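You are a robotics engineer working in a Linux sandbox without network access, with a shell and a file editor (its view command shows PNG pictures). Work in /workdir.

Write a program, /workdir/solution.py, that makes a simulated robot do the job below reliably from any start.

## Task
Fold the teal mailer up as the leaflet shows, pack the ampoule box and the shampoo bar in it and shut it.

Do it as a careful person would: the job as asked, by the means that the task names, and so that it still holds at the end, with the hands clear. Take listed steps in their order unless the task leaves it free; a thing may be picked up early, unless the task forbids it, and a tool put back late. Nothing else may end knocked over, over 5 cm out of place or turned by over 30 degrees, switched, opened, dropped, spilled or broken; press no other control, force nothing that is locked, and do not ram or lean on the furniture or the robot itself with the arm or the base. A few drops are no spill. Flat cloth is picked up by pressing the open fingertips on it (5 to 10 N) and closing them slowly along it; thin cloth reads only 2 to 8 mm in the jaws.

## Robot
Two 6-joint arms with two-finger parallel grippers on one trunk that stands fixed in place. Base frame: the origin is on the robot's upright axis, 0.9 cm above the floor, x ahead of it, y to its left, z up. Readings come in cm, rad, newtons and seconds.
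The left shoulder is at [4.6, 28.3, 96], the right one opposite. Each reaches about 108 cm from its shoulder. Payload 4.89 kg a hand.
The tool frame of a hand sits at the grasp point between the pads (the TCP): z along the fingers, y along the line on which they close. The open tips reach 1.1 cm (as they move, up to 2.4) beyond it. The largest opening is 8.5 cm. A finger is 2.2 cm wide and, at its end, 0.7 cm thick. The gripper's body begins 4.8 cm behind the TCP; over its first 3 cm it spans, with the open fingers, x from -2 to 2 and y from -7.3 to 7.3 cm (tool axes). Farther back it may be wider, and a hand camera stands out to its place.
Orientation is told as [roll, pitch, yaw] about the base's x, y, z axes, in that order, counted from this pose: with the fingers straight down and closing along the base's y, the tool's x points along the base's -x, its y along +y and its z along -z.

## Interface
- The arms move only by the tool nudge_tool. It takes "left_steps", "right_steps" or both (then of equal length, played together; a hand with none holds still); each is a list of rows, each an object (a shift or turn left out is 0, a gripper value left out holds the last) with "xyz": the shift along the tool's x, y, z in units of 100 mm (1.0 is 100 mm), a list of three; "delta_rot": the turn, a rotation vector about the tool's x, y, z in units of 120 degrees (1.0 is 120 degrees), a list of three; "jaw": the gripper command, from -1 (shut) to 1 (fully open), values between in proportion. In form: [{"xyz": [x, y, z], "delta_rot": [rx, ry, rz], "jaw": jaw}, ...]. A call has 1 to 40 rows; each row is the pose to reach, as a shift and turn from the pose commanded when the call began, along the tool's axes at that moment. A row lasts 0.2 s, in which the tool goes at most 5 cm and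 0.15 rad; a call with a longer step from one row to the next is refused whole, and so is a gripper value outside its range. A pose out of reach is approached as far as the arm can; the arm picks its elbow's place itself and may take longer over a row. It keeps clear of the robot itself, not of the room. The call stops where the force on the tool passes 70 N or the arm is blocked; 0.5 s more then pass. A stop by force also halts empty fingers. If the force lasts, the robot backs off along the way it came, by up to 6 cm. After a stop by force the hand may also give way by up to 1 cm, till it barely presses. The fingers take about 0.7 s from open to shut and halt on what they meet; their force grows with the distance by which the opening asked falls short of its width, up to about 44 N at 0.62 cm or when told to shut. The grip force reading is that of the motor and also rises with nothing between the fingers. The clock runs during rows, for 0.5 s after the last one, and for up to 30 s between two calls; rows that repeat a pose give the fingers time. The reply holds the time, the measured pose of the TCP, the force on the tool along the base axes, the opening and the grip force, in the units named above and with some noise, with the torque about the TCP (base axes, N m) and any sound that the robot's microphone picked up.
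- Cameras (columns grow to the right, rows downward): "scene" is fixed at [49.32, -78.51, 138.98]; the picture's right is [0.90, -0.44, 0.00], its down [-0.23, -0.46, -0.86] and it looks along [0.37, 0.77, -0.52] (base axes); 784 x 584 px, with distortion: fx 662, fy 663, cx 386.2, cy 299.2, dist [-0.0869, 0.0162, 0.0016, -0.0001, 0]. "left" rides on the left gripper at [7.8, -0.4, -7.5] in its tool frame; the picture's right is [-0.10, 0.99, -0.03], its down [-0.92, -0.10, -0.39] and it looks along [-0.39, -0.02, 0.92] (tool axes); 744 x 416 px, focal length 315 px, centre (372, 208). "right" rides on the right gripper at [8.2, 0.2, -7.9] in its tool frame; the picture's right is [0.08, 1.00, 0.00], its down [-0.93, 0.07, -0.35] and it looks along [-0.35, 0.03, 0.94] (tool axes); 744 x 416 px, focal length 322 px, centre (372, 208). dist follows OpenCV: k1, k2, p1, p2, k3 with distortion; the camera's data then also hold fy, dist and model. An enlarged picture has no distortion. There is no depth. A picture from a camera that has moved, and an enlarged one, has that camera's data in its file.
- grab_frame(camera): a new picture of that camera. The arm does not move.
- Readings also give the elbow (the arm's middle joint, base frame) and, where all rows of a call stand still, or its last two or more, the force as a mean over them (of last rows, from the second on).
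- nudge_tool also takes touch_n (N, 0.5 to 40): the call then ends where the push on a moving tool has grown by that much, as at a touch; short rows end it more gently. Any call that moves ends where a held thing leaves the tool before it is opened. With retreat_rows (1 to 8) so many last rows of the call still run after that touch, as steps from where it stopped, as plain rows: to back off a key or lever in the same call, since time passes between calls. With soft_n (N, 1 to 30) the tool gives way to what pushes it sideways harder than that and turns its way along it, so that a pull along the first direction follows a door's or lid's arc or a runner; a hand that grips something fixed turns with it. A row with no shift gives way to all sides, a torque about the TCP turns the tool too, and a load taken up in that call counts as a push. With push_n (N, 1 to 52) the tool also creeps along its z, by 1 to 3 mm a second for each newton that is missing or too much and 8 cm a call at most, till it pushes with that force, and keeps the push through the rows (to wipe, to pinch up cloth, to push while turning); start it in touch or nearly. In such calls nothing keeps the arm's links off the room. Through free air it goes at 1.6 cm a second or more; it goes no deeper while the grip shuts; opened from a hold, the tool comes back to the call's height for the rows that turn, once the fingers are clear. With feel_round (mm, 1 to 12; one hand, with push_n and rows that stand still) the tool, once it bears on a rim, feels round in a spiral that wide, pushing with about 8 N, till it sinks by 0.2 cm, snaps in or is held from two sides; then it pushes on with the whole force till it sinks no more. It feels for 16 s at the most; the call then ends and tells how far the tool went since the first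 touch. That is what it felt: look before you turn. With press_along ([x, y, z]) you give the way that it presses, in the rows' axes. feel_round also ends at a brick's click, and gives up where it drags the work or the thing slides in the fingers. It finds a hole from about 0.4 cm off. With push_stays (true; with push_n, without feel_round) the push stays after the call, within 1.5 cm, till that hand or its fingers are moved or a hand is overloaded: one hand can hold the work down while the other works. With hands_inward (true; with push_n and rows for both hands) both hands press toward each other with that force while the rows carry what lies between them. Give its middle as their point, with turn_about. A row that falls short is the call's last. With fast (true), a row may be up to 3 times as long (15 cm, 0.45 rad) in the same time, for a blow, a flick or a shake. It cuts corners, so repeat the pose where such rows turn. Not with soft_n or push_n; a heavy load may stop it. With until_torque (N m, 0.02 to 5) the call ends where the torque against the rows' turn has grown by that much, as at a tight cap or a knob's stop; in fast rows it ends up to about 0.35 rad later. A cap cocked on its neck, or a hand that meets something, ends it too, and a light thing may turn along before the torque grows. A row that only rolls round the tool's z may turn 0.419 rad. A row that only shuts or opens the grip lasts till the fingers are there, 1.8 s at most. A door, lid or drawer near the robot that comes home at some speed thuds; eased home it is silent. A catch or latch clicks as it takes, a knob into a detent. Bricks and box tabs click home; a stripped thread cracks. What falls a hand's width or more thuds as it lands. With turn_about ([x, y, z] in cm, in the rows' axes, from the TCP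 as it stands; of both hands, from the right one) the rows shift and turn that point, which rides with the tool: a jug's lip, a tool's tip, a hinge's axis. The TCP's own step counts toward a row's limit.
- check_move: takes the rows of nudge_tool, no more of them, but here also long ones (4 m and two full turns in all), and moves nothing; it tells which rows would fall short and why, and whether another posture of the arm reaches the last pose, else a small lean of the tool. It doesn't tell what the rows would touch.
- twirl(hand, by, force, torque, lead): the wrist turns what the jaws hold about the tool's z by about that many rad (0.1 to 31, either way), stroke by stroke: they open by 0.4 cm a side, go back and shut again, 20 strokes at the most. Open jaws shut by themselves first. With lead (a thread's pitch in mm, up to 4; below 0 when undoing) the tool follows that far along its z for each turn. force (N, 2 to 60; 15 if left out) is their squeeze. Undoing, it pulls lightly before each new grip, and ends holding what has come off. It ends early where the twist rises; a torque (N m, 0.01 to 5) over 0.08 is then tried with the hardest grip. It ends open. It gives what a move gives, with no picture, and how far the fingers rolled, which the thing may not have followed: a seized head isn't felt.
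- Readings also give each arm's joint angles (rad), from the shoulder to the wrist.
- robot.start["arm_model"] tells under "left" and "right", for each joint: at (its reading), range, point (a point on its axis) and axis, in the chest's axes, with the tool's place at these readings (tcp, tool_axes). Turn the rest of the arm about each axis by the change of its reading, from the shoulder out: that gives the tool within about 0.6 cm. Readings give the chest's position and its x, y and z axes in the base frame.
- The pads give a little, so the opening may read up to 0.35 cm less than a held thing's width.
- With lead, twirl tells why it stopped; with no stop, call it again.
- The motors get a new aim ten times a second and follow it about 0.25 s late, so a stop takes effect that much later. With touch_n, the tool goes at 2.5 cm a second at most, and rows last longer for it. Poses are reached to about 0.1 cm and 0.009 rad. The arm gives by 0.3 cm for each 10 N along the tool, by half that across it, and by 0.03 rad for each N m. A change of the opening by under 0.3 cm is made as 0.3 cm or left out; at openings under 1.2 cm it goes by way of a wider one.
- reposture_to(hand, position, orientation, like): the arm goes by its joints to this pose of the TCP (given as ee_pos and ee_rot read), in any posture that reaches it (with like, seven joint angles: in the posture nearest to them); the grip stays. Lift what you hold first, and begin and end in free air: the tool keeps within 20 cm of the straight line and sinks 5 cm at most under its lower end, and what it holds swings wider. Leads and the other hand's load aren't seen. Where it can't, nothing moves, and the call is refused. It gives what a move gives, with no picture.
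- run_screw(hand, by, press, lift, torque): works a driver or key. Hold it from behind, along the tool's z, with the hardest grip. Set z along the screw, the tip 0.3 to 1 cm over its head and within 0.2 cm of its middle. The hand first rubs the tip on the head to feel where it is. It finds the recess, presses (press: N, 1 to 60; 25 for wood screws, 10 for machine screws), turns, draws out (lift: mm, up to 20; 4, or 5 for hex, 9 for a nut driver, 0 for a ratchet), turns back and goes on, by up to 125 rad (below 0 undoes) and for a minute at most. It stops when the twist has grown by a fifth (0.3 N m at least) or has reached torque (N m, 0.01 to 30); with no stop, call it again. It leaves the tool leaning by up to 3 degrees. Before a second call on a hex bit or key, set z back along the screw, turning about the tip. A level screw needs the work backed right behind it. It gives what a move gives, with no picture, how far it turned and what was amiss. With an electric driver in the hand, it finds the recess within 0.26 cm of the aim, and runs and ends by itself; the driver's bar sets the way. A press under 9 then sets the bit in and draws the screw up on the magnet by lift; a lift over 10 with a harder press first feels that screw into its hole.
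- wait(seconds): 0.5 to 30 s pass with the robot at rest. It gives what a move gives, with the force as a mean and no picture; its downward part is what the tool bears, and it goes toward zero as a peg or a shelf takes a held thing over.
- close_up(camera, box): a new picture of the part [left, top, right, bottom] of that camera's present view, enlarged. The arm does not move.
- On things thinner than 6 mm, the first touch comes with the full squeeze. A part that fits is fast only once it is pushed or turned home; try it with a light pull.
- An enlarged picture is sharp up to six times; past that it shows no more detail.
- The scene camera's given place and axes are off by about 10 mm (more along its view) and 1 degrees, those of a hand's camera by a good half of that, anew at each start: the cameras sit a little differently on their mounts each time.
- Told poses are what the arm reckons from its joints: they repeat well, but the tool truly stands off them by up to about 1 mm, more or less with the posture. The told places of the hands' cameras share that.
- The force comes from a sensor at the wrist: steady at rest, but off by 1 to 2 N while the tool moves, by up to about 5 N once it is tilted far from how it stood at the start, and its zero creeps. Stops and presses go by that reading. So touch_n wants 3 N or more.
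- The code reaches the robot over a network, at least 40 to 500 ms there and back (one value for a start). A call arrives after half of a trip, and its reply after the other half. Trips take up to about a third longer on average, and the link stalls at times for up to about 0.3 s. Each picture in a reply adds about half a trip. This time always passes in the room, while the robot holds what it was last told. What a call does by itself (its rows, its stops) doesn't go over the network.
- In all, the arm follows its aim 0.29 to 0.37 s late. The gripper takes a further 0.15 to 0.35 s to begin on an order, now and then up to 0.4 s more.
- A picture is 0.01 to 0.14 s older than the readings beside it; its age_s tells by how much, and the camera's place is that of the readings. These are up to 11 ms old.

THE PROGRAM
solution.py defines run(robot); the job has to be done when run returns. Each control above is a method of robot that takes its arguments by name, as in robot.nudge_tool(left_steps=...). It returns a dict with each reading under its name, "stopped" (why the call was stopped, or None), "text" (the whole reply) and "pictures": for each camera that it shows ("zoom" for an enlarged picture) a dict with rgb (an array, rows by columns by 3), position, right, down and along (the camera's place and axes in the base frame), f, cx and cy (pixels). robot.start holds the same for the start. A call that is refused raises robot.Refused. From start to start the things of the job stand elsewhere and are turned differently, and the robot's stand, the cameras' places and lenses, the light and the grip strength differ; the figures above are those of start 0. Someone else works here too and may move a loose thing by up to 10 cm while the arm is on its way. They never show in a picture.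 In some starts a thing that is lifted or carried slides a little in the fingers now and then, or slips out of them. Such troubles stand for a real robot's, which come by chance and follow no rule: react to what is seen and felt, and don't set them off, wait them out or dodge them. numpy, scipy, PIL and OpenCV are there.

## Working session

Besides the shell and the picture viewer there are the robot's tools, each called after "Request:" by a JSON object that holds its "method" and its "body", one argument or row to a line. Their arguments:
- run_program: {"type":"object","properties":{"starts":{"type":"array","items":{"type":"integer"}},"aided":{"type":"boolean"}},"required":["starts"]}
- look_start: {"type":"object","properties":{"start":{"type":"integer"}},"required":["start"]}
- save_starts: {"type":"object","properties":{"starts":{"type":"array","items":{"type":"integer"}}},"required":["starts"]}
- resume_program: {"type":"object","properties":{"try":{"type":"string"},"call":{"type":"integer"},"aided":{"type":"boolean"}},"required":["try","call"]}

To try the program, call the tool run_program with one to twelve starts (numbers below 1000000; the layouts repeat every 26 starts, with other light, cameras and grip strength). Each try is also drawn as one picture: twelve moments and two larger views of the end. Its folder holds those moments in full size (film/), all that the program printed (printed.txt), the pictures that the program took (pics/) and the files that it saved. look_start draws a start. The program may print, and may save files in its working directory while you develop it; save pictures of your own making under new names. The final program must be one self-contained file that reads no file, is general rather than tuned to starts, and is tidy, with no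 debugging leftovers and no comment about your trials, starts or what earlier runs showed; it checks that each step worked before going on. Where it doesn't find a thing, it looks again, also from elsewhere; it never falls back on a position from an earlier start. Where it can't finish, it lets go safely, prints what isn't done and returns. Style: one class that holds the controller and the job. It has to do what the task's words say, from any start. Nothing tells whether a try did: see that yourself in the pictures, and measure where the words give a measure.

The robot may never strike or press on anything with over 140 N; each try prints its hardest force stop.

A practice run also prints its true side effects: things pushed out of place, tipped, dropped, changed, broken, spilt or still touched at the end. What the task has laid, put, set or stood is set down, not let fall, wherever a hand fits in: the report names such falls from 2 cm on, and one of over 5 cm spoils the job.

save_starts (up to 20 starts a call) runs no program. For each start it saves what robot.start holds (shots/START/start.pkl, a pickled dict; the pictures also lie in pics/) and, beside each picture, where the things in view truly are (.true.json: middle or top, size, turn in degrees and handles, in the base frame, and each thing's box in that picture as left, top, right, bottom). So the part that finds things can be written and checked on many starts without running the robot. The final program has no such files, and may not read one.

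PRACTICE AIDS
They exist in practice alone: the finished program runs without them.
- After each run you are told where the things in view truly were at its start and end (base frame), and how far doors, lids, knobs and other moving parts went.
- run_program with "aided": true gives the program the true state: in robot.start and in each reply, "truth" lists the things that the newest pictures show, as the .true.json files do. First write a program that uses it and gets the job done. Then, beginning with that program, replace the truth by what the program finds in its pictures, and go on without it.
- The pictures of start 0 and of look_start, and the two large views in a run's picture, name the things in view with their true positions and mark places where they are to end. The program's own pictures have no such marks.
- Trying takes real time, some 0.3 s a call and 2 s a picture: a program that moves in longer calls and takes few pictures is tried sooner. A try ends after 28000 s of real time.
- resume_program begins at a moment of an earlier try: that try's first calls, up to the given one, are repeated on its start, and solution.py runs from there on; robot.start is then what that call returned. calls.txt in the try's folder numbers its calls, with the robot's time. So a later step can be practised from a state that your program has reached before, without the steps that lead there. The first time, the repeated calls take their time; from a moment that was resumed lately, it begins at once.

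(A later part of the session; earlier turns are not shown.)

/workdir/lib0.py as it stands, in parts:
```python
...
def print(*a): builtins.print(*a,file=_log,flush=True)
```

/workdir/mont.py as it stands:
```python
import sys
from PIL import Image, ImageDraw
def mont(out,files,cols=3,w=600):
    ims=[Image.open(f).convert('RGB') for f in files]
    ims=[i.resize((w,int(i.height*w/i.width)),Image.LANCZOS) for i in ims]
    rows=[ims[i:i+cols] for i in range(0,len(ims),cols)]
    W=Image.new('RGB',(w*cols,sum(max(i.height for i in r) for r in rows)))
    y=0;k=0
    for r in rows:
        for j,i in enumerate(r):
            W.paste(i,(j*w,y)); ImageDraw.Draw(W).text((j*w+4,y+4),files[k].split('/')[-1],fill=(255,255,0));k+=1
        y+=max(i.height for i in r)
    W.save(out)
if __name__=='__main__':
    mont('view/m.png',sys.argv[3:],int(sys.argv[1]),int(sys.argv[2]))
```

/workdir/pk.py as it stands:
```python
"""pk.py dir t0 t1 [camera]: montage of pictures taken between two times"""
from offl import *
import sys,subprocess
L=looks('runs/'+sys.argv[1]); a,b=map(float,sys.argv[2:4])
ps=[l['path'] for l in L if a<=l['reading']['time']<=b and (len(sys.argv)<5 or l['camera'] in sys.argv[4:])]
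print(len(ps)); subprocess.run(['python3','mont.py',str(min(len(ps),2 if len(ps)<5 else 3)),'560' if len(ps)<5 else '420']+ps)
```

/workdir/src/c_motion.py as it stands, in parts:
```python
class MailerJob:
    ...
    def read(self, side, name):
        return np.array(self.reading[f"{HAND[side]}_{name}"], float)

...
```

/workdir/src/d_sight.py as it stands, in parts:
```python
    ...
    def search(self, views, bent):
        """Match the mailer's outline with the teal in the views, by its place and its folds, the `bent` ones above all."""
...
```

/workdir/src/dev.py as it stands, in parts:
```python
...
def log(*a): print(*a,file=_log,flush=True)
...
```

```bash
cd /workdir && awk '/== lside/{f=1} f' runs/051_start38/log.txt | grep -v -E "MARK|sight " | sed -E 's/ #[0-9]+//; s/\b0\././g; s/ +/ /g' | cut -c1-190 | head -c 9000
```

```text
675 == lside R[-2,-2,34]o0.0 | e(-.01,.06,.10,.2)
678 carry 3 0 10 R[-2,-2,34]o0.0 | e(-.01,.06,.10,.2)
686 look .69 .22 .00 | e(.03,.05,.10,.3) lid=-1(0) Lfe=90(90) Lbe=90(90) Li=86(90)
686 look .69 .22 .00 | e(.06,.06,.10,.2)
700 look .86 .57 .00 | e(.11,.15,.10,.2)
705 look .84 .50 .00 | e(.11,.10,.10,.1)
710 look .88 .53 .00 R[-2,0,35]o4.2 | e(.08,.11,.10,.1)
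730 pushed R[-2,-1,35]o4.2 | e(-.13,.05,-.00,.1) tilt1 front=89(88) lid=-4(1) Lw=159 Rw=-2
739 look .90 .79 .00 R[-2,0,34]o4.2 | e(.02,.03,.10,-.1) back=89(88) lid=-1(0) Lw=93(96)
739 look .91 .80 .00 R[-2,0,34]o4.2 | e(.02,.02,.10,-.1) Lw=93(97)
739 == lwing R[-2,0,34]o4.2 | e(.02,.03,.10,-.1) Lw=93(96)
742 carry 2 -4 -10 R[-2,0,35]o4.2 | e(.02,.03,.10,-.1)
751 look .86 .70 .00 | e(.17,-.11,.10,-.1) lid=-1(2) Lw=93(93)
767 look .78 .45 .00 | e(.06,.10,.10,-.1) flap=-0(1)
770 look .89 .69 .00 | e(.04,.08,.10,-.1) lid=-1(0)
775 look .66 .37 .01 L[-2,0,35]o4.2 | e(-.01,.46,-.10,.4) tilt1 flap=-0(4)
775 look .65 .54 .01 L[-2,0,35]o4.2 | e(.06,.39,-.10,-.1) tilt1 lid=-1(-3) flap=-0(8)
795 pushed L[-1,2,33]o4.2 R[-2,-3,0]o0.0 | e(-.21,.35,-.40,.4) tilt3 lid=-4(-1) flap=-0(4) Rw=160
805 look .66 .38 .01 L[-1,0,34]o4.2 | e(-.06,.38,-.10,.2) tilt1 lid=-1(-1) flap=-0(1) Rw=94(92)
805 look .64 .38 .01 L[-1,0,34]o4.2 | e(-.04,.33,-.10,.1) tilt1 flap=-0(-1)
805 == wings L[-1,0,34]o4.2 | e(-.06,.38,-.10,.2) tilt1 flap=-0(1)
817 look .83 .62 .00 | e(.01,.05,.10,-.2) lid=-1(1)
822 look .81 .54 .00 R[-3,-2,35]o4.2 | e(.02,.06,.10,-.1)
828 look .84 .73 .00 R[-3,-1,34]o4.2 | e(.13,-.01,.10,-.5)
844 bent L[-4,-2,4]o0.3 R[-2,-1,34]o4.2 | e(.03,-.02,.10,-.5) back=87 lid=-56(1) flap=123(1)
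853 look .78 .59 .01 R[-2,0,34]o4.2 | e(.02,.09,.10,-.4) back=89 lid=-32(-19) flap=72(114) Lw=93(95)
853 look .80 .59 .01 R[-2,0,34]o4.2 | e(.02,.09,.10,-.4) Lw=93(97) Rw=93(103)
853 == NOT YET crease the tuck flap R[-2,0,34]o4.2 | e(.02,.09,.10,-.4) Lw=93(95) Rw=93(93)
853 carry 3 -2 5 R[-2,0,34]o4.2 | e(.02,.09,.10,-.4)
863 look .72 .59 .00 | e(.04,.03,.10,.3) Lw=93(91)
878 look .71 .43 .00 | e(.06,.11,.10,-.3) Rw=94(96)
878 look .72 .43 .00 | e(.07,.09,.10,-.3) flap=72(117) Rw=94(100)
882 look .75 .53 .03 | e(.07,.07,.10,-.3) lid=-30(-16) flap=72(115) Rw=94(96)
887 look .83 .67 .01 R[-3,-2,36]o4.2 | e(.06,.08,.10,-.3)
893 look .70 .67 .09 L[-4,-3,1]o4.0 R[-3,-2,36]o4.2 | e(.07,.07,.10,-.4)
893 look .73 .60 .01 L[-4,-3,1]o4.0 R[-3,-2,36]o4.2 | e(.07,.07,.10,-.4) flap=72(81) Rw=94(98)
899 == TROUBLE crease the tuck flap: the card isn't between the fingers pinch<crease_flap L[-4,-3,1]o0.0 R[-3,-2,35]o4.2 | e(.07,.07,.10,-.4)
910 look .64 .41 .07 | e(.03,.09,.10,-.3)
910 look .64 .41 .07 | e(.04,.09,.10,-.3) flap=72(94)
914 look .70 .60 .08 | e(.03,.07,.10,-.4) lid=-30(-15) flap=72(81)
914 look .70 .52 .07 | e(.03,.07,.10,-.4) Rw=93(107)
920 look .72 .61 .08 R[-2,-1,34]o4.2 | e(.05,.08,.10,-.4) Rw=93(97)
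920 look .73 .61 .08 R[-2,-1,34]o4.2 | e(.04,.08,.10,-.4)
926 look .78 .67 .07 L[-3,-3,1]o4.0 R[-2,-1,35]o4.2 | e(.09,.01,.10,-.4)
926 look .78 .58 .01 L[-3,-3,1]o4.0 R[-2,-1,35]o4.2 | e(.08,.03,.10,-.4) flap=72(61) Rw=93(93)
932 == TROUBLE crease the tuck flap: the card isn't between the fingers pinch<crease_flap L[-4,-3,1]o0.0 R[-2,-1,34]o4.2 | e(.08,.03,.10,-.4) flap=70
942 look .61 .41 .06 | e(-.01,.10,.10,-.2)
942 look .66 .41 .04 | e(-.01,.11,.10,-.2) Rw=94(97)
946 look .70 .56 .06 | e(-.00,.07,.10,-.2)
946 look .75 .55 .02 | e(.00,.06,.10,-.2) lid=-29(-20)
952 look .75 .43 .01 R[-2,-1,35]o4.2 | e(-.01,.10,.10,-.1) Rw=94(95)
952 look .69 .52 .07 R[-2,-1,35]o4.2 | e(-.01,.09,.10,-.1) lid=-29(-16) flap=70(66)
959 look .79 .48 .00 R[-2,-1,35]o4.2 | e(.01,.07,.10,-.2) lid=-29(-23) flap=70(63)
973 bent L[-8,-2,2]o0.3 R[-2,-1,35]o4.2 | e(.01,.07,.10,-.2) back=85 lid=-78 flap=129
981 look .82 .54 .00 R[-1,0,35]o4.2 | e(.08,.12,.10,-.4) back=91 lid=-43(-33) flap=77(72)
981 look .82 .54 .00 R[-1,0,35]o4.2 | e(.08,.11,.10,-.4) Rw=94(97)
981 == flap R[-1,0,35]o4.2 | e(.08,.12,.10,-.4)
1001 measured sh1.00 [11.68 4.46 2. ] true[11.8, 4.5, 1.9] off[.14 .04 .08] yaw-.1 tilt0(1) inbox[ 19. -36.8 1.5] | e(-.10,.43,.10,1.6)
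1001 grip -38 [-1, 1, 0, 10] | e(-.10,.43,.10,1.6)
1001 grip -22 [1, 1, 0, 10] | e(-.10,.43,.10,1.6)
1001 carry -7 -4 5 | e(-.10,.43,.10,1.6)
1010 look .80 .59 .00 | e(.04,.05,.10,.3) lid=-43(-35)
1025 look .75 .30 .00 | e(.03,.10,.10,.4) Rw=93(95)
1025 look .70 .33 .00 | e(.04,.11,.10,.5) Rw=93(100)
1033 before sh1.00 [11.68 4.46 2. ] true[11.8, 4.5, 1.9] off[.2 .04 .08] yaw-.1 tilt0(1) inbox[ 22.6 -33.8 1.5] | e(.03,.10,.10,.4) Rw=93(95)
1042 gripped 4.43 12 | e(.03,.10,.10,.4)
1048 look .61 .43 .00 | e(.08,.06,.10,.8) lid=-42(-27) Rw=93(92)
1048 look .62 .43 .00 | e(.09,.07,.10,.8) Rw=93(88)
1058 down sh0.00 [11.68 4.46 2. ] true[11.8, 4.5, 1.9] off[ .2 -. -.07] yaw-.3 tilt10(10) inbox[.1 .1 2.1] | e(.08,.06,.10,.8) tilt1 Rw=93(92)
1063 look .78 .50 .00 | e(.15,.10,.10,.4) back=89 lid=-42(-31) Rw=93(90)
1072 measured sh0.72 [11.54 4.16 1.97] true[11.8, 4.5, 1.9] off[ .07 -.16 -.19] yaw-.2 tilt0(2) inbox[-.2 -.1 1. ] | e(.15,.10,.10,.4)
1072 == ampoule | e(.15,.10,.10,.4)
1084 measured sh1.00 [8.28 4.46 2.19] true[8.3, 4.5, 2.3] off[-.02 .04 -.07] yaw0.2 tilt0(0) inbox[ 8.7 -29.6 1.6] | e(.15,.10,.10,.4)
1084 grip -48 [-1, 1, 0, 0] | e(.15,.10,.10,.4)
1084 grip -32 [1, 1, 0, 0] | e(.15,.10,.10,.4)
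1092 before sh1.00 [8.28 4.46 2.19] true[8.3, 4.5, 2.3] off[ .05 -.01 -.07] yaw-.1 tilt0(0) inbox[ 8.7 -29.6 1.6] | e(.15,.10,.10,.4)
1103 gripped 4.43 18 | e(.15,.10,.10,.4)
 NOTE 1105.3 ['stopped in row 9 (right hand): the held thing left the tool; the commanded pose is now the measured one']
1105 == TROUBLE pack the shampoo bar: the right hand was stopped on its way move<pick_up<pack | e(.15,.10,.10,.4)
1114 look .68 .43 .03 | e(.08,.14,.10,.1) Rw=93(92)
1114 look .70 .34 .04 | e(.05,.11,.10,-.0) lid=-42(-41)
1125 measured sh1.00 [8.28 4.46 2.19] true[8.3, 4.5, 2.3] off[-.02 .05 -.1 ] yaw0.2 tilt0(0) inbox[ 9.4 -28. 1.6] | e(.08,.14,.10,.1)
1125 grip -51 [-1, 1, 0, 0] | e(.08,.14,.10,.1)
1125 grip -35 [1, 1, 0, 0] | e(.08,.14,.10,.1)
1132 before sh1.00 [8.28 4.46 2.19] true[8.3, 4.5, 2.3] off[ .01 . -.09] yaw0.0 tilt0(0) inbox[ 9.4 -28. 1.6] | e(.08,.14,.10,.1) lid=-42(-32)
1141 gripped 4.43 12 | e(.08,.14,.10,.1)
1154 look .69 .50 .00 | e(.12,.11,.10,.5)
1154 look .69 .50 .00 | e(.12,.12,.10,.5)
1162 down sh0.00 [8.28 4.46 2.19] true[8.3, 4.5, 2.3] off[ .11 .03 -.07] yaw-.3 tilt0(0) inbox[ .1 -.1 3.1] | e(.12,.11,.10,.5)
1167 look .77 .45 .00 | e(.15,.12,.10,.4)
1167 look .77 .45 .00 | e(.15,.12,.10,.4)
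1178 measured sh1.00 [8.23 4.44 2.21] true[8.3, 4.5, 2.3] off[ .14 . -.08] yaw-.1 tilt0(0) inbox[ . -.1 3.1] | e(.15,.12,.10,.4)
1178 == shampoo | e(.15,.12,.10,.4)
1184 look .72 .42 .02 | e(.08,.13,.10,.1)
1184 look .73 .35 .04 | e(.06,.12,.10,-.0) lid=-42(-40) flap=76(77) Rw=93(95)
1190 look .80 .56 .00 R[-3,-1,35]o4.2 | e(.06,.09,.10,.1) lid=-42(-32) flap=76(72) Rw=93(93)
1197 wedge L[10,3,10]o8.6 R[-3,-1,35]o4.2 | e(.06,.09,.10,.1) back=91 lid=-49 flap=107
1199 wedge L[8,2,15]o8.6 R[-4,-1,35]o4.2 | e(.06,.09,.10,.1) lid=-30 flap=110
1201 wedge L[2,2,11]o8.4 R[-3,0,35]o4.2 | e(.06,.09,.10,.1) lid=-1 flap=87
1203 wedge L[-2,2,8]o8.3 R[-3,0,35]o4.2 | e(.06,.09,.10,.1) lid=21 flap=85
1205 wedge R[-3,-1,35]o4.2 | e(.06,.09,.10,.1) lid=38 flap=79
1207 wedge L[0,1,3]o5.8 R[-3,0,35]o4.2 | e(.06,.09,.10,.1)
1208 wedge R[-3,-1,35]o4.2 | e(.06,.09,.10,.1)
1210 wedge L[-1,0,4]o4.9 R[-3,-1,35]o4.2 | e(.06,.09,.10,.1)
1211 wedge L[-3,1,5]o5.0 R[-3,-1,35]o4.2 | e(.06,.09,.10,.1) flap=90
1212 wedge L[-3,1,6]o5.1 R[-3,0,35]o4.2 | e(.06,.09,.10,.1) lid=40 flap=99
1214 wedge L[-4,0,6]o5.0 R[-3,0,35]o4.2 | e(.06,.09,.10,.1) lid=42 flap=109
1216 wedge L[-4,0,5]o4.9 R[-3,-1,35]o4.2 | e(.06,.09,.10,.1) flap=116
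1217 wedge L[-5,-1,5]o4.7 R[-3,-1,35]o4.2 | e(.06,.09,.10,.1) lid=45 flap=122
1219 wedge L[-4,-1,6]o4.7 R[-3,-1,35]o4.2 | e(.06,.09,.10,.1) lid=50 flap=120
1220 wedge L[-5,0,4]o4.9 R[-3,-1,35]o4.2 | e(.06,.09,.10,.1) lid=53 flap=118
1222 wedge L[-6,0,5]o5.1 R[-3,0,35]o4.2 | e(.06,.09,.10,.1) lid=56 flap=113
1224 wedge L[-5,0,4]o5.3 R[-3,-1,35]o4.2 | e(.06,.09,.10,.1) lid=59 flap=109
1226 wedge L[-3,0,3]o5.8 R[-3,0,35]o4.2 | e(.06,.09,.10,.1) flap=95
1227 wedge L[-3,-1,3]o6.4 R[-3,-1,35]o4.2 | e(.06,.09,.10,.1) flap=86
1229 wedge R[-3,-1,35]o4.2 | e(.06,.09,.10,.1) lid=62 flap=77
1230 wedge R[-3,0,34]o4.2 | e(.06,.09,.10,.1) lid=72
1231 wedge R[-3,0,35]o4.2 | e(.06,.09,.10,.1) lid=79
1238 pressed L[0,1,8]o7.1 R[-3,-1,35]o4.2 | e(.06,.09,.10,.1) front=91 lid=86 flap=61
1259 look .42 .33 .20 | e(-.01,.04,.10,.1) lid=51(135) flap=62(90)
1259 look .66 .41 .00 | e(-.02,.03,.10,-.0) lid=51(54) flap=62(59)
1259 == NOT YET shut the lid | e(-.02,.03,.10,-.0)
1263 look .62 .28 .00 | e(.03,.02,.10,.1)
1263 look .63 .28 .00 | e(.03,.02,.10,.1)
1270 look .65 .25 .00 R[-3,-1,34]o4.2 | e(.01,.03,.10,.1)
1270 look .65 .25 .00 R[-3,-1,34]o4.2 | e(.01,.03,.10,.1)
1276 wedge R[-3,-1,34]o4.2 | e(.01,.03,.10,.1)
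1277 wedge R[-3,-1,34
```

```bash
cd /workdir && ./sm 051 170 | grep -E "##|NOT YET|TROUBLE|NOTE" | grep -v click | head -c 3000
```

```text
## runs/051_start35
## runs/051_start37
## runs/051_start38
853 == NOT YET crease the tuck flap R[-2,0,34]o4.2 | e(.02,.09,.10,-.4) Lw=93(95) Rw=93(93)
899 == TROUBLE crease the tuck flap: the card isn't between the fingers pinch<crease_flap L[-4,-3,1]o0.0 R[-3,-2,35]o4.2 | e(.07,.07,.10,-.4)
932 == TROUBLE crease the tuck flap: the card isn't between the fingers pinch<crease_flap L[-4,-3,1]o0.0 R[-2,-1,34]o4.2 | e(.08,.03,.10,-.4) flap=70
 NOTE 1105.3 ['stopped in row 9 (right hand): the held thing left the tool; the commanded pose is now the measured one']
1105 == TROUBLE pack the shampoo bar: the right hand was stopped on its way move<pick_up<pack | e(.15,.10,.10,.4)
1259 == NOT YET shut the lid | e(-.02,.03,.10,-.0)
1331 == NOT YET shut the lid | e(-.02,.07,.10,.0)
1369 == TROUBLE shut the lid: the lid is caught on its way down shut_lid R[-2,0,35]o4.2 | e(-.09,.09,.10,.1) back=90 lid=54 flap=77
1419 == TROUBLE shut the lid: the lid is caught on its way down shut_lid R[-2,-1,34]o4.2 | e(.03,-.01,.10,.1) lid=54
1476 == TROUBLE shut the lid: the lid is caught on its way down shut_lid R[-4,-1,34]o4.2 | e(.26,-.04,.10,-2.0) lid=54
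1522 == TROUBLE shut the lid: the lid is caught on its way down shut_lid R[-2,0,35]o4.2 | e(.02,.06,.10,.1) back=90 lid=54 flap=77
1575 == TROUBLE shut the lid: the lid is caught on its way down shut_lid R[-2,-1,34]o4.2 | e(-.20,.07,.10,.3) lid=54
1620 == TROUBLE shut the lid: the lid is caught on its way down shut_lid R[-2,0,35]o4.2 | e(.01,.07,.10,.7) back=90 lid=54 flap=77
## runs/051_start42
477 == NOT YET fold and lock the right side wall L[-8,4,35]o0.0
## runs/051_start46
## runs/051_start47
 NOTE 902.3 ['heard: thud', 'stopped in row 4 (right hand): the held thing left the tool; the commanded pose is now the measured one']
902 == TROUBLE pack the shampoo bar: the right hand was stopped on its way move<travel<approach<lay_in<pack 
## runs/051_start48
827 == NOT YET fold the lid's left wing R[-2,-2,34]o4.3 flap=0(3)
854 == NOT YET fold the lid's left wing R[-1,-2,34]o4.3 flap=0(3)
882 == NOT YET fold the lid's left wing R[-1,-2,34]o4.3 flap=0(3)
910 == NOT YET fold the lid's left wing R[0,-2,34]o4.3 flap=0(3)
## runs/051_start49
470 == NOT YET fold and lock the right side wall L[-9,0,35]o0.0
562 == NOT YET fold and lock the right side wall L[-4,-4,36]o0.0 lid=1(1) Lfe=91(94) Lbe=92(96)
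## runs/051_start50
```

```bash
cd /workdir && for d in runs/051_*; do echo $d $(grep -E "^\[" $d/log.txt | head -1) $(grep calibrated $d/log.txt | cut -c1-80); done; python3 lk.py 051_start38 853; ./sm 051 200 | grep -E "##|== flap| pressed" | cut -c1-150; for d in runs/051_*; do echo $d $(awk '/ bent /{f=1} /== flap/{f=0} f' $d/log.txt | grep -o -E "(lid|flap)=[-0-9]+\([-0-9]+\)" | tail -n +3| head -4); done
```

```text
runs/051_start35 [17.15 10.91 7.34] [17.1, 10.9, 0.3] 53 #11 calibrated 0.96 | e(0.03,-0.04,-0.06,0.3)
runs/051_start37 [19.52 10.37 6.38] [19.5, 10.4, 0.3] 51 #11 calibrated 0.96 | e(-0.04,0.04,0.04,-0.2)
runs/051_start38 [19.43 11.03 7.29] [19.4, 11.0, 0.3] 52 #11 calibrated 0.96 | e(0.06,0.04,0.10,0.5)
runs/051_start42 [19.75 11.87 7.01] [19.6, 11.8, 0.3] 50 #11 calibrated 0.95 | e(0.05,0.06,-0.03,0.4)
runs/051_start46 [19.89 10.43 7.19] [19.8, 10.4, 0.3] 57 #11 calibrated 0.95 | e(0.04,-0.02,0.10,-0.6)
runs/051_start47 [19.14 11.09 7.5 ] [18.9, 11.0, 0.3] 50 #11 calibrated 0.94 | e(-0.01,-0.04,-0.03,-0.1)
runs/051_start48 [18.81 11.94 7.09] [18.7, 11.9, 0.3] 52 #11 calibrated 0.92 | e(-0.04,-0.04,0.08,-0.3)
runs/051_start49 [19.15 11.72 6.58] [19.1, 11.7, 0.3] 51 #11 calibrated 0.96 | e(0.07,-0.01,0.00,0.3)
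runs/051_start50 [18.71 11.33 7.09] [18.6, 11.3, 0.3] 58 #11 calibrated 0.95 | e(0.06,-0.00,-0.03,0.3)
(np.float64(0.7864583333333334), np.float64(0.59375))
852.8 {'lid': -19, 'flap': 114, ('wing', 1): 95, ('wing', -1): 93}
## runs/051_start35
883 == flap R[-4,-3,35]o4.2
1070 pressed L[4,-3,14]o6.9 R[-2,-2,34]o4.2 lid=92 flap=88
## runs/051_start37
799 == flap R[-5,-1,35]o4.1
977 pressed L[5,0,14]o6.8 R[-3,-2,33]o4.2 lid=92 flap=88
## runs/051_start38
981 == flap R[-1,0,35]o4.2 | e(.08,.12,.10,-.4)
1238 pressed L[0,1,8]o7.1 R[-3,-1,35]o4.2 | e(.06,.09,.10,.1) front=91 lid=86 flap=61
1312 pressed L[6,3,17]o6.9 R[-2,0,34]o4.2 | e(-.29,.09,.10,1.1) lid=86 flap=50
## runs/051_start42
818 == flap R[-4,0,35]o4.4 Rw=90(93)
1030 pressed L[2,4,15]o6.8 R[-2,-1,33]o4.4 lid=91
## runs/051_start46
913 == flap R[-6,0,35]o4.3 | e(-.00,-.08,.10,.0)
1148 pressed L[6,2,14]o6.8 R[-6,0,34]o4.3 | e(-.03,-.04,.10,.2) lid=92 flap=88
## runs/051_start47
790 == flap R[-4,-2,34]o4.1
1009 pressed L[5,0,14]o6.7 R[-4,-1,34]o4.1 lid=92 flap=88
## runs/051_start48
1057 == flap R[-2,-1,34]o4.3
1286 pressed L[3,1,14]o6.8 R[-2,-2,36]o4.3 lid=91 flap=88
## runs/051_start49
928 == flap R[-1,0,34]o4.1
1120 pressed L[4,1,14]o6.7 R[-4,0,34]o4.1 lid=91 flap=88 Rw=89(90)
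## runs/051_start50
928 == flap R[-4,0,34]o4.3
1147 pressed L[4,-1,14]o6.8 R[-5,0,36]o4.3 lid=91 flap=88
runs/051_start35 lid=-32(-30) flap=72(72)
runs/051_start37 flap=72(72) flap=72(57)
runs/051_start38 lid=-32(-19) flap=72(114) flap=72(117) lid=-30(-16)
runs/051_start42
runs/051_start46 flap=66(66)
runs/051_start47 flap=72(70)
runs/051_start48 lid=-32(-31) flap=68(68)
runs/051_start49 flap=72(73)
runs/051_start50 lid=-32(-31) flap=72(72)
```

View /workdir/view/m.png

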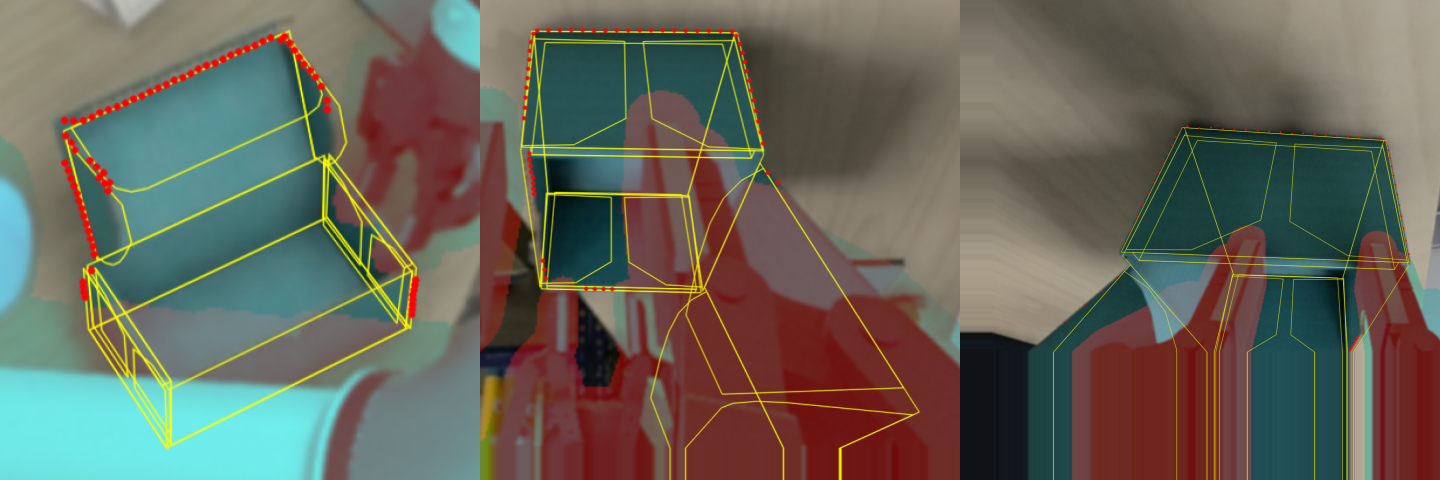

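```bash
cd /workdir && cat > t_wedge.py <<'EOF'
import sys,glob,re,numpy as np
for d in sorted(sum((glob.glob('runs/'+a+'*') for a in sys.argv[1:]),[])):
    L=open(d+'/log.txt').read().split('\n')
    try: l,W,H=map(float,[x for x in L if x.startswith('[')][0].split(']')[0][1:].split())
    except IndexError: l,W,H=19.43,11.03,7.29
    lid=flap=0; out=[]
    for x in L:
        if m:=re.search(r' lid=(-?\d+)',x): lid=int(m[1])
        if m:=re.search(r' flap=(-?\d+)',x): flap=int(m[1])
        if ' wedge' in x:
            a,b=np.radians([lid,lid+flap]); out.append(f"{lid}/{flap}({W-(W-.35)*np.sin(a)-(H-.68)*np.sin(b):.1f},{(W-.35)*np.cos(a)+(H-.68)*np.cos(b):.1f})")
        if ' pressed' in x: break
    print(d[5:],'t%.0f'%(np.degrees(np.arccos((H-2)/(W-.35)))+5),*out[12:21])
EOF
python3 t_wedge.py 051 047; awk '/== shampoo/{f=1} f' runs/051_start38/log.txt | sed -n '20,26p' | cut -c1-150; grep -E "^ *[0-9]+ 122[0-9]" runs/051_start38/calls.txt | cut -c1-200
```

```text
047_start34 t67 41/121(2.0,2.0) 47/121(1.9,1.0) 53/118(1.5,0.1) 58/113(1.0,-0.6) 61/110(0.7,-1.1) 64/106(0.3,-1.5) 64/106(0.3,-1.5) 68/105(0.4,-2.2) 76/101(0.3,-3.7)
047_start38 t65 15/144(5.9,4.2) 18/144(5.7,3.9) 18/144(5.7,3.9) 18/142(5.5,4.0) 18/140(5.3,4.0) 18/134(4.6,4.3) 18/126(3.9,4.8) 18/120(3.3,5.3) 18/118(3.1,5.4)
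047_start39 t72 42/73(-1.1,6.1) 50/73(-1.8,4.2) 58/73(-2.3,2.3) 63/73(-2.4,1.1) 66/73(-2.4,0.3) 70/73(-2.4,-0.7) 73/73(-2.4,-1.4) 75/73(-2.3,-1.9) 79/73(-2.1,-2.9)
047_start40 t66 46/114(1.1,1.2) 50/114(1.0,0.6) 56/114(1.0,-0.4) 58/111(0.7,-0.7) 60/111(0.7,-1.1) 62/107(0.4,-1.3) 62/107(0.4,-1.3) 68/105(0.3,-2.4) 75/102(0.4,-3.6)
047_start41 t72 42/119(2.3,3.1) 49/117(1.8,1.9) 58/116(1.5,0.3) 62/114(1.3,-0.4) 65/107(0.6,-0.9) 68/104(0.4,-1.4) 71/104(0.5,-2.0) 74/102(0.4,-2.6) 79/99(0.4,-3.6)
047_start43 t69 40/121(2.1,2.4) 46/121(1.9,1.5) 54/118(1.5,0.3) 58/115(1.2,-0.4) 61/111(0.8,-0.8) 64/106(0.4,-1.3) 67/106(0.5,-1.8) 70/104(0.4,-2.3) 77/101(0.4,-3.6)
047_start44 t71 42/121(2.3,2.6) 48/121(2.1,1.6) 56/118(1.6,0.3) 61/117(1.5,-0.5) 65/109(0.8,-1.2) 67/105(0.4,-1.5) 69/105(0.5,-1.9) 72/102(0.3,-2.4) 78/100(0.4,-3.6)
047_start45 t64 48/113(0.9,0.7) 53/113(0.9,-0.1) 56/113(0.9,-0.7) 56/108(0.3,-0.5) 59/108(0.4,-1.1) 59/108(0.4,-1.1) 62/108(0.4,-1.6) 65/107(0.4,-2.2) 74/103(0.4,-3.8)
051_start35 t65 42/122(2.0,1.4) 46/122(1.9,0.8) 51/120(1.7,0.1) 54/114(1.0,-0.3) 59/111(0.7,-1.1) 61/108(0.4,-1.4) 63/108(0.5,-1.8) 66/106(0.3,-2.3) 74/102(0.3,-3.7)
051_start37 t69 40/121(2.1,2.3) 48/121(1.8,1.1) 55/118(1.5,0.1) 58/116(1.3,-0.4) 62/110(0.7,-0.9) 64/106(0.4,-1.2) 66/106(0.4,-1.6) 70/104(0.4,-2.2) 76/101(0.3,-3.3)
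051_start38 t65 45/122(2.0,1.1) 50/120(1.7,0.4) 53/118(1.5,-0.1) 56/113(0.9,-0.5) 59/109(0.5,-1.0) 59/95(-1.0,-0.4) 59/86(-1.9,0.1) 62/77(-2.7,0.0) 72/77(-2.5,-2.4)
051_start42 t69 44/72(-1.8,5.5) 49/72(-2.3,4.3) 56/72(-2.7,2.5) 60/72(-2.8,1.5) 64/72(-2.9,0.5) 67/72(-2.9,-0.3) 67/72(-2.9,-0.3) 72/72(-2.8,-1.6) 78/72(-2.6,-3.1)
051_start46 t64 49/113(0.8,0.4) 53/113(0.8,-0.3) 56/113(0.8,-0.8) 56/109(0.4,-0.7) 59/108(0.3,-1.2) 59/108(0.3,-1.2) 62/108(0.4,-1.7) 64/108(0.5,-2.0) 74/102(0.3,-3.7)
051_start47 t64 41/123(2.2,1.5) 45/123(2.1,0.9) 50/121(1.8,0.2) 54/115(1.1,-0.4) 60/112(0.8,-1.4) 60/108(0.4,-1.3) 62/108(0.4,-1.7) 66/106(0.3,-2.4) 74/102(0.3,-3.8)
051_start48 t69 49/115(1.4,1.4) 54/115(1.3,0.5) 59/115(1.3,-0.4) 61/115(1.4,-0.8) 65/109(0.8,-1.5) 66/105(0.3,-1.6) 68/105(0.4,-2.0) 72/103(0.4,-2.8) 77/100(0.3,-3.8)
051_start49 t71 43/122(2.4,2.6) 49/122(2.2,1.6) 57/120(1.9,0.3) 61/116(1.5,-0.4) 67/109(0.8,-1.4) 67/104(0.3,-1.4) 71/104(0.5,-2.2) 74/102(0.4,-2.8) 78/99(0.3,-3.5)
051_start50 t67 41/122(2.3,2.2) 47/120(1.9,1.2) 54/120(1.8,0.1) 58/115(1.2,-0.5) 62/112(1.0,-1.2) 65/106(0.4,-1.7) 65/106(0.4,-1.7) 70/104(0.3,-2.6) 77/100(0.3,-3.9)
1220 #267 wedge L[-5,0,4]o4.9 R[-3,-1,35]o4.2 | e(0.06,0.09,0.10,0.1) lid=53 flap=118
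1222 #267 wedge L[-6,0,5]o5.1 R[-3,0,35]o4.2 | e(0.06,0.09,0.10,0.1) lid=56 flap=113
1224 #267 wedge L[-5,0,4]o5.3 R[-3,-1,35]o4.2 | e(0.06,0.09,0.10,0.1) lid=59 flap=109
1226 #267 wedge L[-3,0,3]o5.8 R[-3,0,35]o4.2 | e(0.06,0.09,0.10,0.1) flap=95
1227 #267 wedge L[-3,-1,3]o6.4 R[-3,-1,35]o4.2 | e(0.06,0.09,0.10,0.1) flap=86
1229 #267 wedge R[-3,-1,35]o4.2 | e(0.06,0.09,0.10,0.1) lid=62 flap=77
1230 #267 wedge R[-3,0,34]o4.2 | e(0.06,0.09,0.10,0.1) lid=72
666 1220.2 s nudge_tool
667 1222.0 s nudge_tool
668 1223.7 s nudge_tool
669 1225.5 s nudge_tool
670 1226.8 s nudge_tool
671 1228.6 s nudge_tool
672 1229.8 s nudge_tool
```

```bash
cd /workdir && awk '$1>1270 && $1<1372' runs/051_start38/log.txt | grep -v -E "MARK|sight " | sed -E 's/ #[0-9]+//; s/\b0\././g; s/ +/ /g; s/R\[[^ ]*//; s/\| e\([^)]*\)//' | cut -c1-90 | head -c 4000; python3 pk.py 051_start38 1255 1375 scene,zoom
```

```text
1276 wedge  
1277 wedge  
1279 wedge  
1280 wedge  
1281 wedge  
1283 wedge  
1285 wedge  
1286 wedge  
1288 wedge  
1289 wedge   lid=54(55) flap=77(58)
1290 wedge L[-3,-2,2]o4.7   lid=58 flap=92
1292 wedge L[-5,0,4]o4.5   lid=61 flap=97
1293 wedge L[-9,1,6]o4.3   lid=64 flap=94
1294 wedge L[-9,1,5]o4.2   lid=69 flap=90
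1296 wedge L[-9,-2,6]o4.2   lid=73 flap=86
1298 wedge L[-5,0,4]o4.6  
1299 wedge L[-4,0,3]o4.6   lid=76
1300 wedge   lid=66 flap=80
1301 wedge   flap=77
1303 wedge   lid=69
1304 wedge   lid=76
1306 wedge L[-1,0,4]o6.6   lid=83 flap=72
1312 pressed L[6,3,17]o6.9   lid=86 flap=50
1331 look .33 .33 .21  flap=62(90) Lw=91(90)
1331 look .73 .48 .00  flap=62(58)
1331 == NOT YET shut the lid 
1335 look .69 .24 .00  lid=52(55)
1335 look .69 .24 .00  Rw=93(91)
1341 look .74 .29 .00  
1341 look .74 .29 .00  
1347 wedge  
1348 wedge  
1349 wedge  
1350 wedge  
1352 wedge  
1353 wedge  
1355 wedge  
1357 wedge  
1358 wedge  
1359 wedge   lid=54(56) flap=76(58)
1360 wedge L[-4,0,3]o4.7   lid=59 flap=90
1362 wedge L[-6,1,4]o4.5   lid=62 flap=96
1363 wedge L[-12,-1,10]o4.3   lid=64
1365 wedge L[-10,-2,14]o4.3  
1366 wedge L[-10,-2,15]o4.3  
1369 == TROUBLE shut the lid: the lid is caught on its way down shut_lid   back=90 lid=54 
0Traceback (most recent call last):
  File "/workdir/mont.py", line 15, in <module>
    mont('view/m.png',sys.argv[3:],int(sys.argv[1]),int(sys.argv[2]))
    ~~~~^^^^^^^^^^^^^^^^^^^^^^^^^^^^^^^^^^^^^^^^^^^^^^^^^^^^^^^^^^^^^
  File "/workdir/mont.py", line 6, in mont
    rows=[ims[i:i+cols] for i in range(0,len(ims),cols)]
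                                 ~~~~~^^^^^^^^^^^^^^^^^
ValueError: range() arg 3 must not be zero
```

View /workdir/view/m.png

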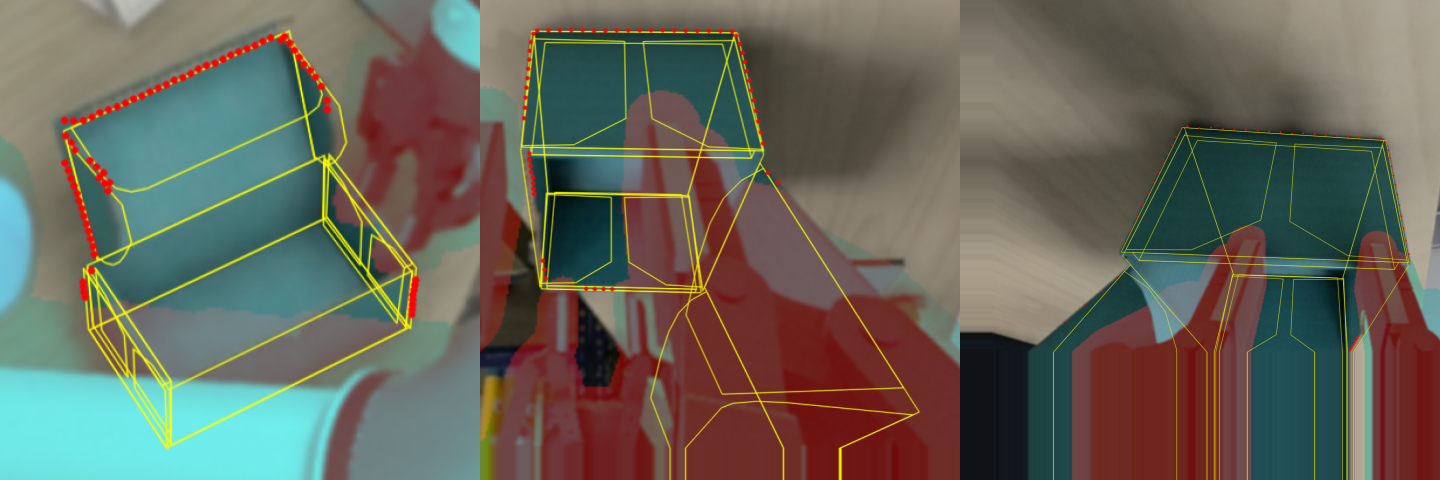

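```bash
cd /workdir && for s in 49 42; do awk '/== square/{f=1} /== lside/{f=0} f' runs/051_start$s/log.txt | grep -v -E "MARK|sight |look .*\)$|NOTE" | sed -E 's/ #[0-9]+//; s/\b0\././g; s/ +/ /g; s/\| e\([^)]*\)//' | cut -c1-120; done | head -c 5000; grep -h " lifted" runs/0{46,47,51}_*/log.txt | grep -E "[LR][oti]=" | sed -E 's/.*lifted//; s/\|.*\)( [LR]o=| [LR]t=| [LR]i=)/\1/; s/o0.0//g' | cut -c1-70 | head -20
```

```text
422 == square L[-2,-2,34]o6.8  Lfe=91(91)
451 edge [ .02 .01 -.02] L[-10,-2,35]o0.0 
459 lifted L[-8,0,34]o0.0 R[1,-4,2]o0.0  Rt=20 Ri=37
467 raised L[-9,0,34]o0.0  Rt=5
470 == NOT YET fold and lock the right side wall L[-9,0,35]o0.0 
481 raised L[-8,0,34]o0.0  Ro=76 Rt=17 Ri=56
508 rolled L[-7,0,34]o0.0  Lfe=91(94) Ro=89 Rt=20(16) Ri=130(15)
524 pinched .93 L[-4,-4,34]o0.0 R[-3,1,1]o0.9  Rt=59 Ri=121
532 seated 0 [ 1.92 -9.25 2.35] L[-1,-3,33]o0.0 R[-10,-9,47]o0.9  Rt=61 Ri=119 Rw=1
541 seated 0 [ 1.8 -9.14 .9 ] L[-1,-3,34]o0.0 R[-5,-5,45]o1.1  Rt=70 Ri=108
551 seated 0 [ 1.74 -9. .88] L[-1,-2,34]o0.0 R[-2,-5,44]o2.0  Ri=103
562 == NOT YET fold and lock the right side wall L[-4,-4,36]o0.0  lid=1(1) Lfe=91(94) Lbe=92(96)
583 rolled L[-3,-3,36]o0.0 R[1,-5,4]o3.1  Rfe=91 Rbe=90 Ro=90 Rt=50 Ri=100
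600 pinched .93 L[0,-1,35]o0.0 R[-2,-3,4]o0.9  Rt=62 Ri=118
607 seated 0 [ 2.1 -9.22 1.68] L[-1,0,36]o0.0 R[-4,-10,43]o1.0  Rt=66 Ri=113
617 seated 1 [ 1.95 -9.11 .73] L[2,-1,33]o0.0 R[-4,-7,43]o1.1  back=88 Rt=93 Ri=87
626 seated 1 [ 1.91 -9. .67] L[2,-1,33]o0.0 R[-2,-4,44]o2.0  front=88
636 == rside L[-3,-1,36]o0.0 
667 edge [ .07 .01 -.03] R[-6,-6,34]o0.0 
675 lifted L[-1,3,1]o0.0 R[-6,-6,34]o0.0  Lt=16 Li=41
682 raised R[-5,-6,34]o0.0  Lo=90 Lt=14 Li=35
709 rolled R[-4,-4,34]o0.0  lid=1(3) Lo=90 Lt=99(9) Li=50(9)
724 pinched .96 L[-1,2,5]o1.0 R[-3,-3,34]o0.0  Lfe=90(97) Lbe=90(99) Lt=81 Li=100
732 seated 1 [2.08 9.22 2.32] L[-4,0,47]o1.0 R[0,2,34]o0.0  Lt=88 Li=93
741 seated 1 [1.84 9.25 .67] L[-2,-3,43]o1.0 R[0,2,35]o0.0  Lt=95 Li=86
750 seated 1 [1.88 9.27 .64] L[-1,-1,44]o2.0 R[0,1,35]o0.0  front=89(88)
430 == square L[-2,-2,34]o7.0  Rbe=92(95)
459 edge [ .04 .04 -.03] L[-9,2,35]o0.0 
467 lifted L[-8,3,34]o0.0 R[-1,-3,2]o0.0  Rt=14 Ri=45
475 raised L[-8,4,34]o0.0 
477 == NOT YET fold and lock the right side wall L[-8,4,35]o0.0 
489 raised L[-7,4,34]o0.0  Ro=77 Rt=10 Ri=61
516 rolled L[-6,3,34]o0.0  Ro=90(40) Rt=11 Ri=137
532 pinched .91 L[-4,0,33]o0.0  Rt=59 Ri=121
539 seated 1 [ 2.18 -9.6 1.36] L[-2,0,35]o0.0 R[-2,-4,49]o0.9  front=88(88) back=88(85) Rt=85 Ri=96
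548 seated 1 [ 2.06 -9.53 1.14] L[-2,0,35]o0.0 R[-5,-2,43]o1.1  Rt=94 Ri=86
557 seated 1 [ 2.09 -9.43 1.13] L[-2,0,35]o0.0 R[-3,0,44]o2.0 
566 == rside L[-4,-2,35]o0.0 
596 edge [ .08 -.1 -.02] R[-9,-3,36]o0.0 
604 lifted R[-9,-3,36]o0.0  Lt=15 Li=46
612 raised R[-8,-3,35]o0.0  Lo=89 Lt=10 Li=41
638 rolled R[-5,-1,34]o0.0  Lo=89 Lt=98(10) Li=51(9)
654 pinched .91 L[-3,-1,3]o0.9 R[-4,0,34]o0.0  Lt=73 Li=107
662 seated 1 [2.17 9.45 1.26] L[-4,3,49]o0.9 R[-4,0,34]o0.0  Lt=94 Li=86
670 seated 1 [2.02 9.35 1.13] L[-6,2,43]o1.1 R[-3,0,34]o0.0  front=89(88)
680 seated 1 [2.16 9.25 1.12] L[-5,2,44]o2.0 R[-3,0,34]o0.0  back=89(88) Lo=90
 L[-7,1,34]  Rt=15 Ri=48
 R[-8,-5,36]  Lt=14 Li=46
 L[-7,0,34] R[0,-4,2]  Rt=15 Ri=45
 R[-8,-5,35]  Lt=15 Li=44
 L[-7,0,34]  Rt=37 Ri=18
 L[0,3,1] R[-6,-5,35]  Lt=34 Li=23
 L[-8,3,33]  Rt=16 Ri=45
 R[-5,-1,34]  Lt=-2 Li=12
 R[-6,-1,34]  Lt=14 Li=59
 L[-6,1,34]  Ro=2 Rt=33 Ri=22
 R[-5,-6,34]  Lt=15 Li=46
 L[-5,0,35]  Rt=38 Ri=16
 R[-8,-3,36]  Lo=2 Lt=15 Li=46
 L[-7,2,36] R[0,-3,1]  Rt=17 Ri=42
 R[-8,-4,36]  Lt=15 Li=45
 L[-6,0,35] R[0,-3,2]  Rt=38 Ri=17
 R[-5,-6,35]  Lt=15 Li=46
 L[-6,0,34]  Rt=15 Ri=44
 R[-6,-3,34]  Lt=17 Li=40
 L[-6,1,34]  Rt=17 Ri=40
```

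```bash
cd /workdir && for d in runs/051_* runs/047_start4*; do echo $d $(grep " wedge" $d/log.txt | head -5 | sed -E 's/.* wedge//; s/R\[[^ ]*//; s/\|.? e\([^)]*\)//; s/o[0-9.]+//; s/ +/ /g; s/\([-0-9]+\)//g; s/lid/l/; s/flap/f/' | tr '\n' ';' | cut -c1-170); done
```

```text
runs/051_start35 ; l=-19; back=91 l=-2; l=18; l=38;
runs/051_start37 ; l=-19; l=-2; l=18; l=39;
runs/051_start38 L[10,3,10] back=91 l=-49 f=107; L[8,2,15] l=-30 f=110; L[2,2,11] l=-1 f=87; L[-2,2,8] l=21 f=85; l=38 f=79;
runs/051_start42 ; l=-20; back=91 l=-2; l=18; l=39;
runs/051_start46 ; l=-19; back=91 l=-2; l=18; l=38;
runs/051_start47 ; l=-20; back=91 l=-2; l=18; L[4,2,0] l=38;
runs/051_start48 ; l=-21; back=91 l=-3; l=18; l=38;
runs/051_start49 ; l=-21; back=91 l=-3; l=18; l=39;
runs/051_start50 ; l=-20; back=91 l=-3; l=18; l=38;
runs/047_start40 ; l=-17; back=91 l=-1; l=19; l=38;
runs/047_start41 ; l=-20; back=91 l=-2; l=18; l=38;
runs/047_start43 ; l=-20; back=91 l=-3; l=18; l=38;
runs/047_start44 ; l=-20; back=91 l=-3; l=18; l=38;
runs/047_start45 ; l=-17; back=91 l=-0; l=19; l=38;
```

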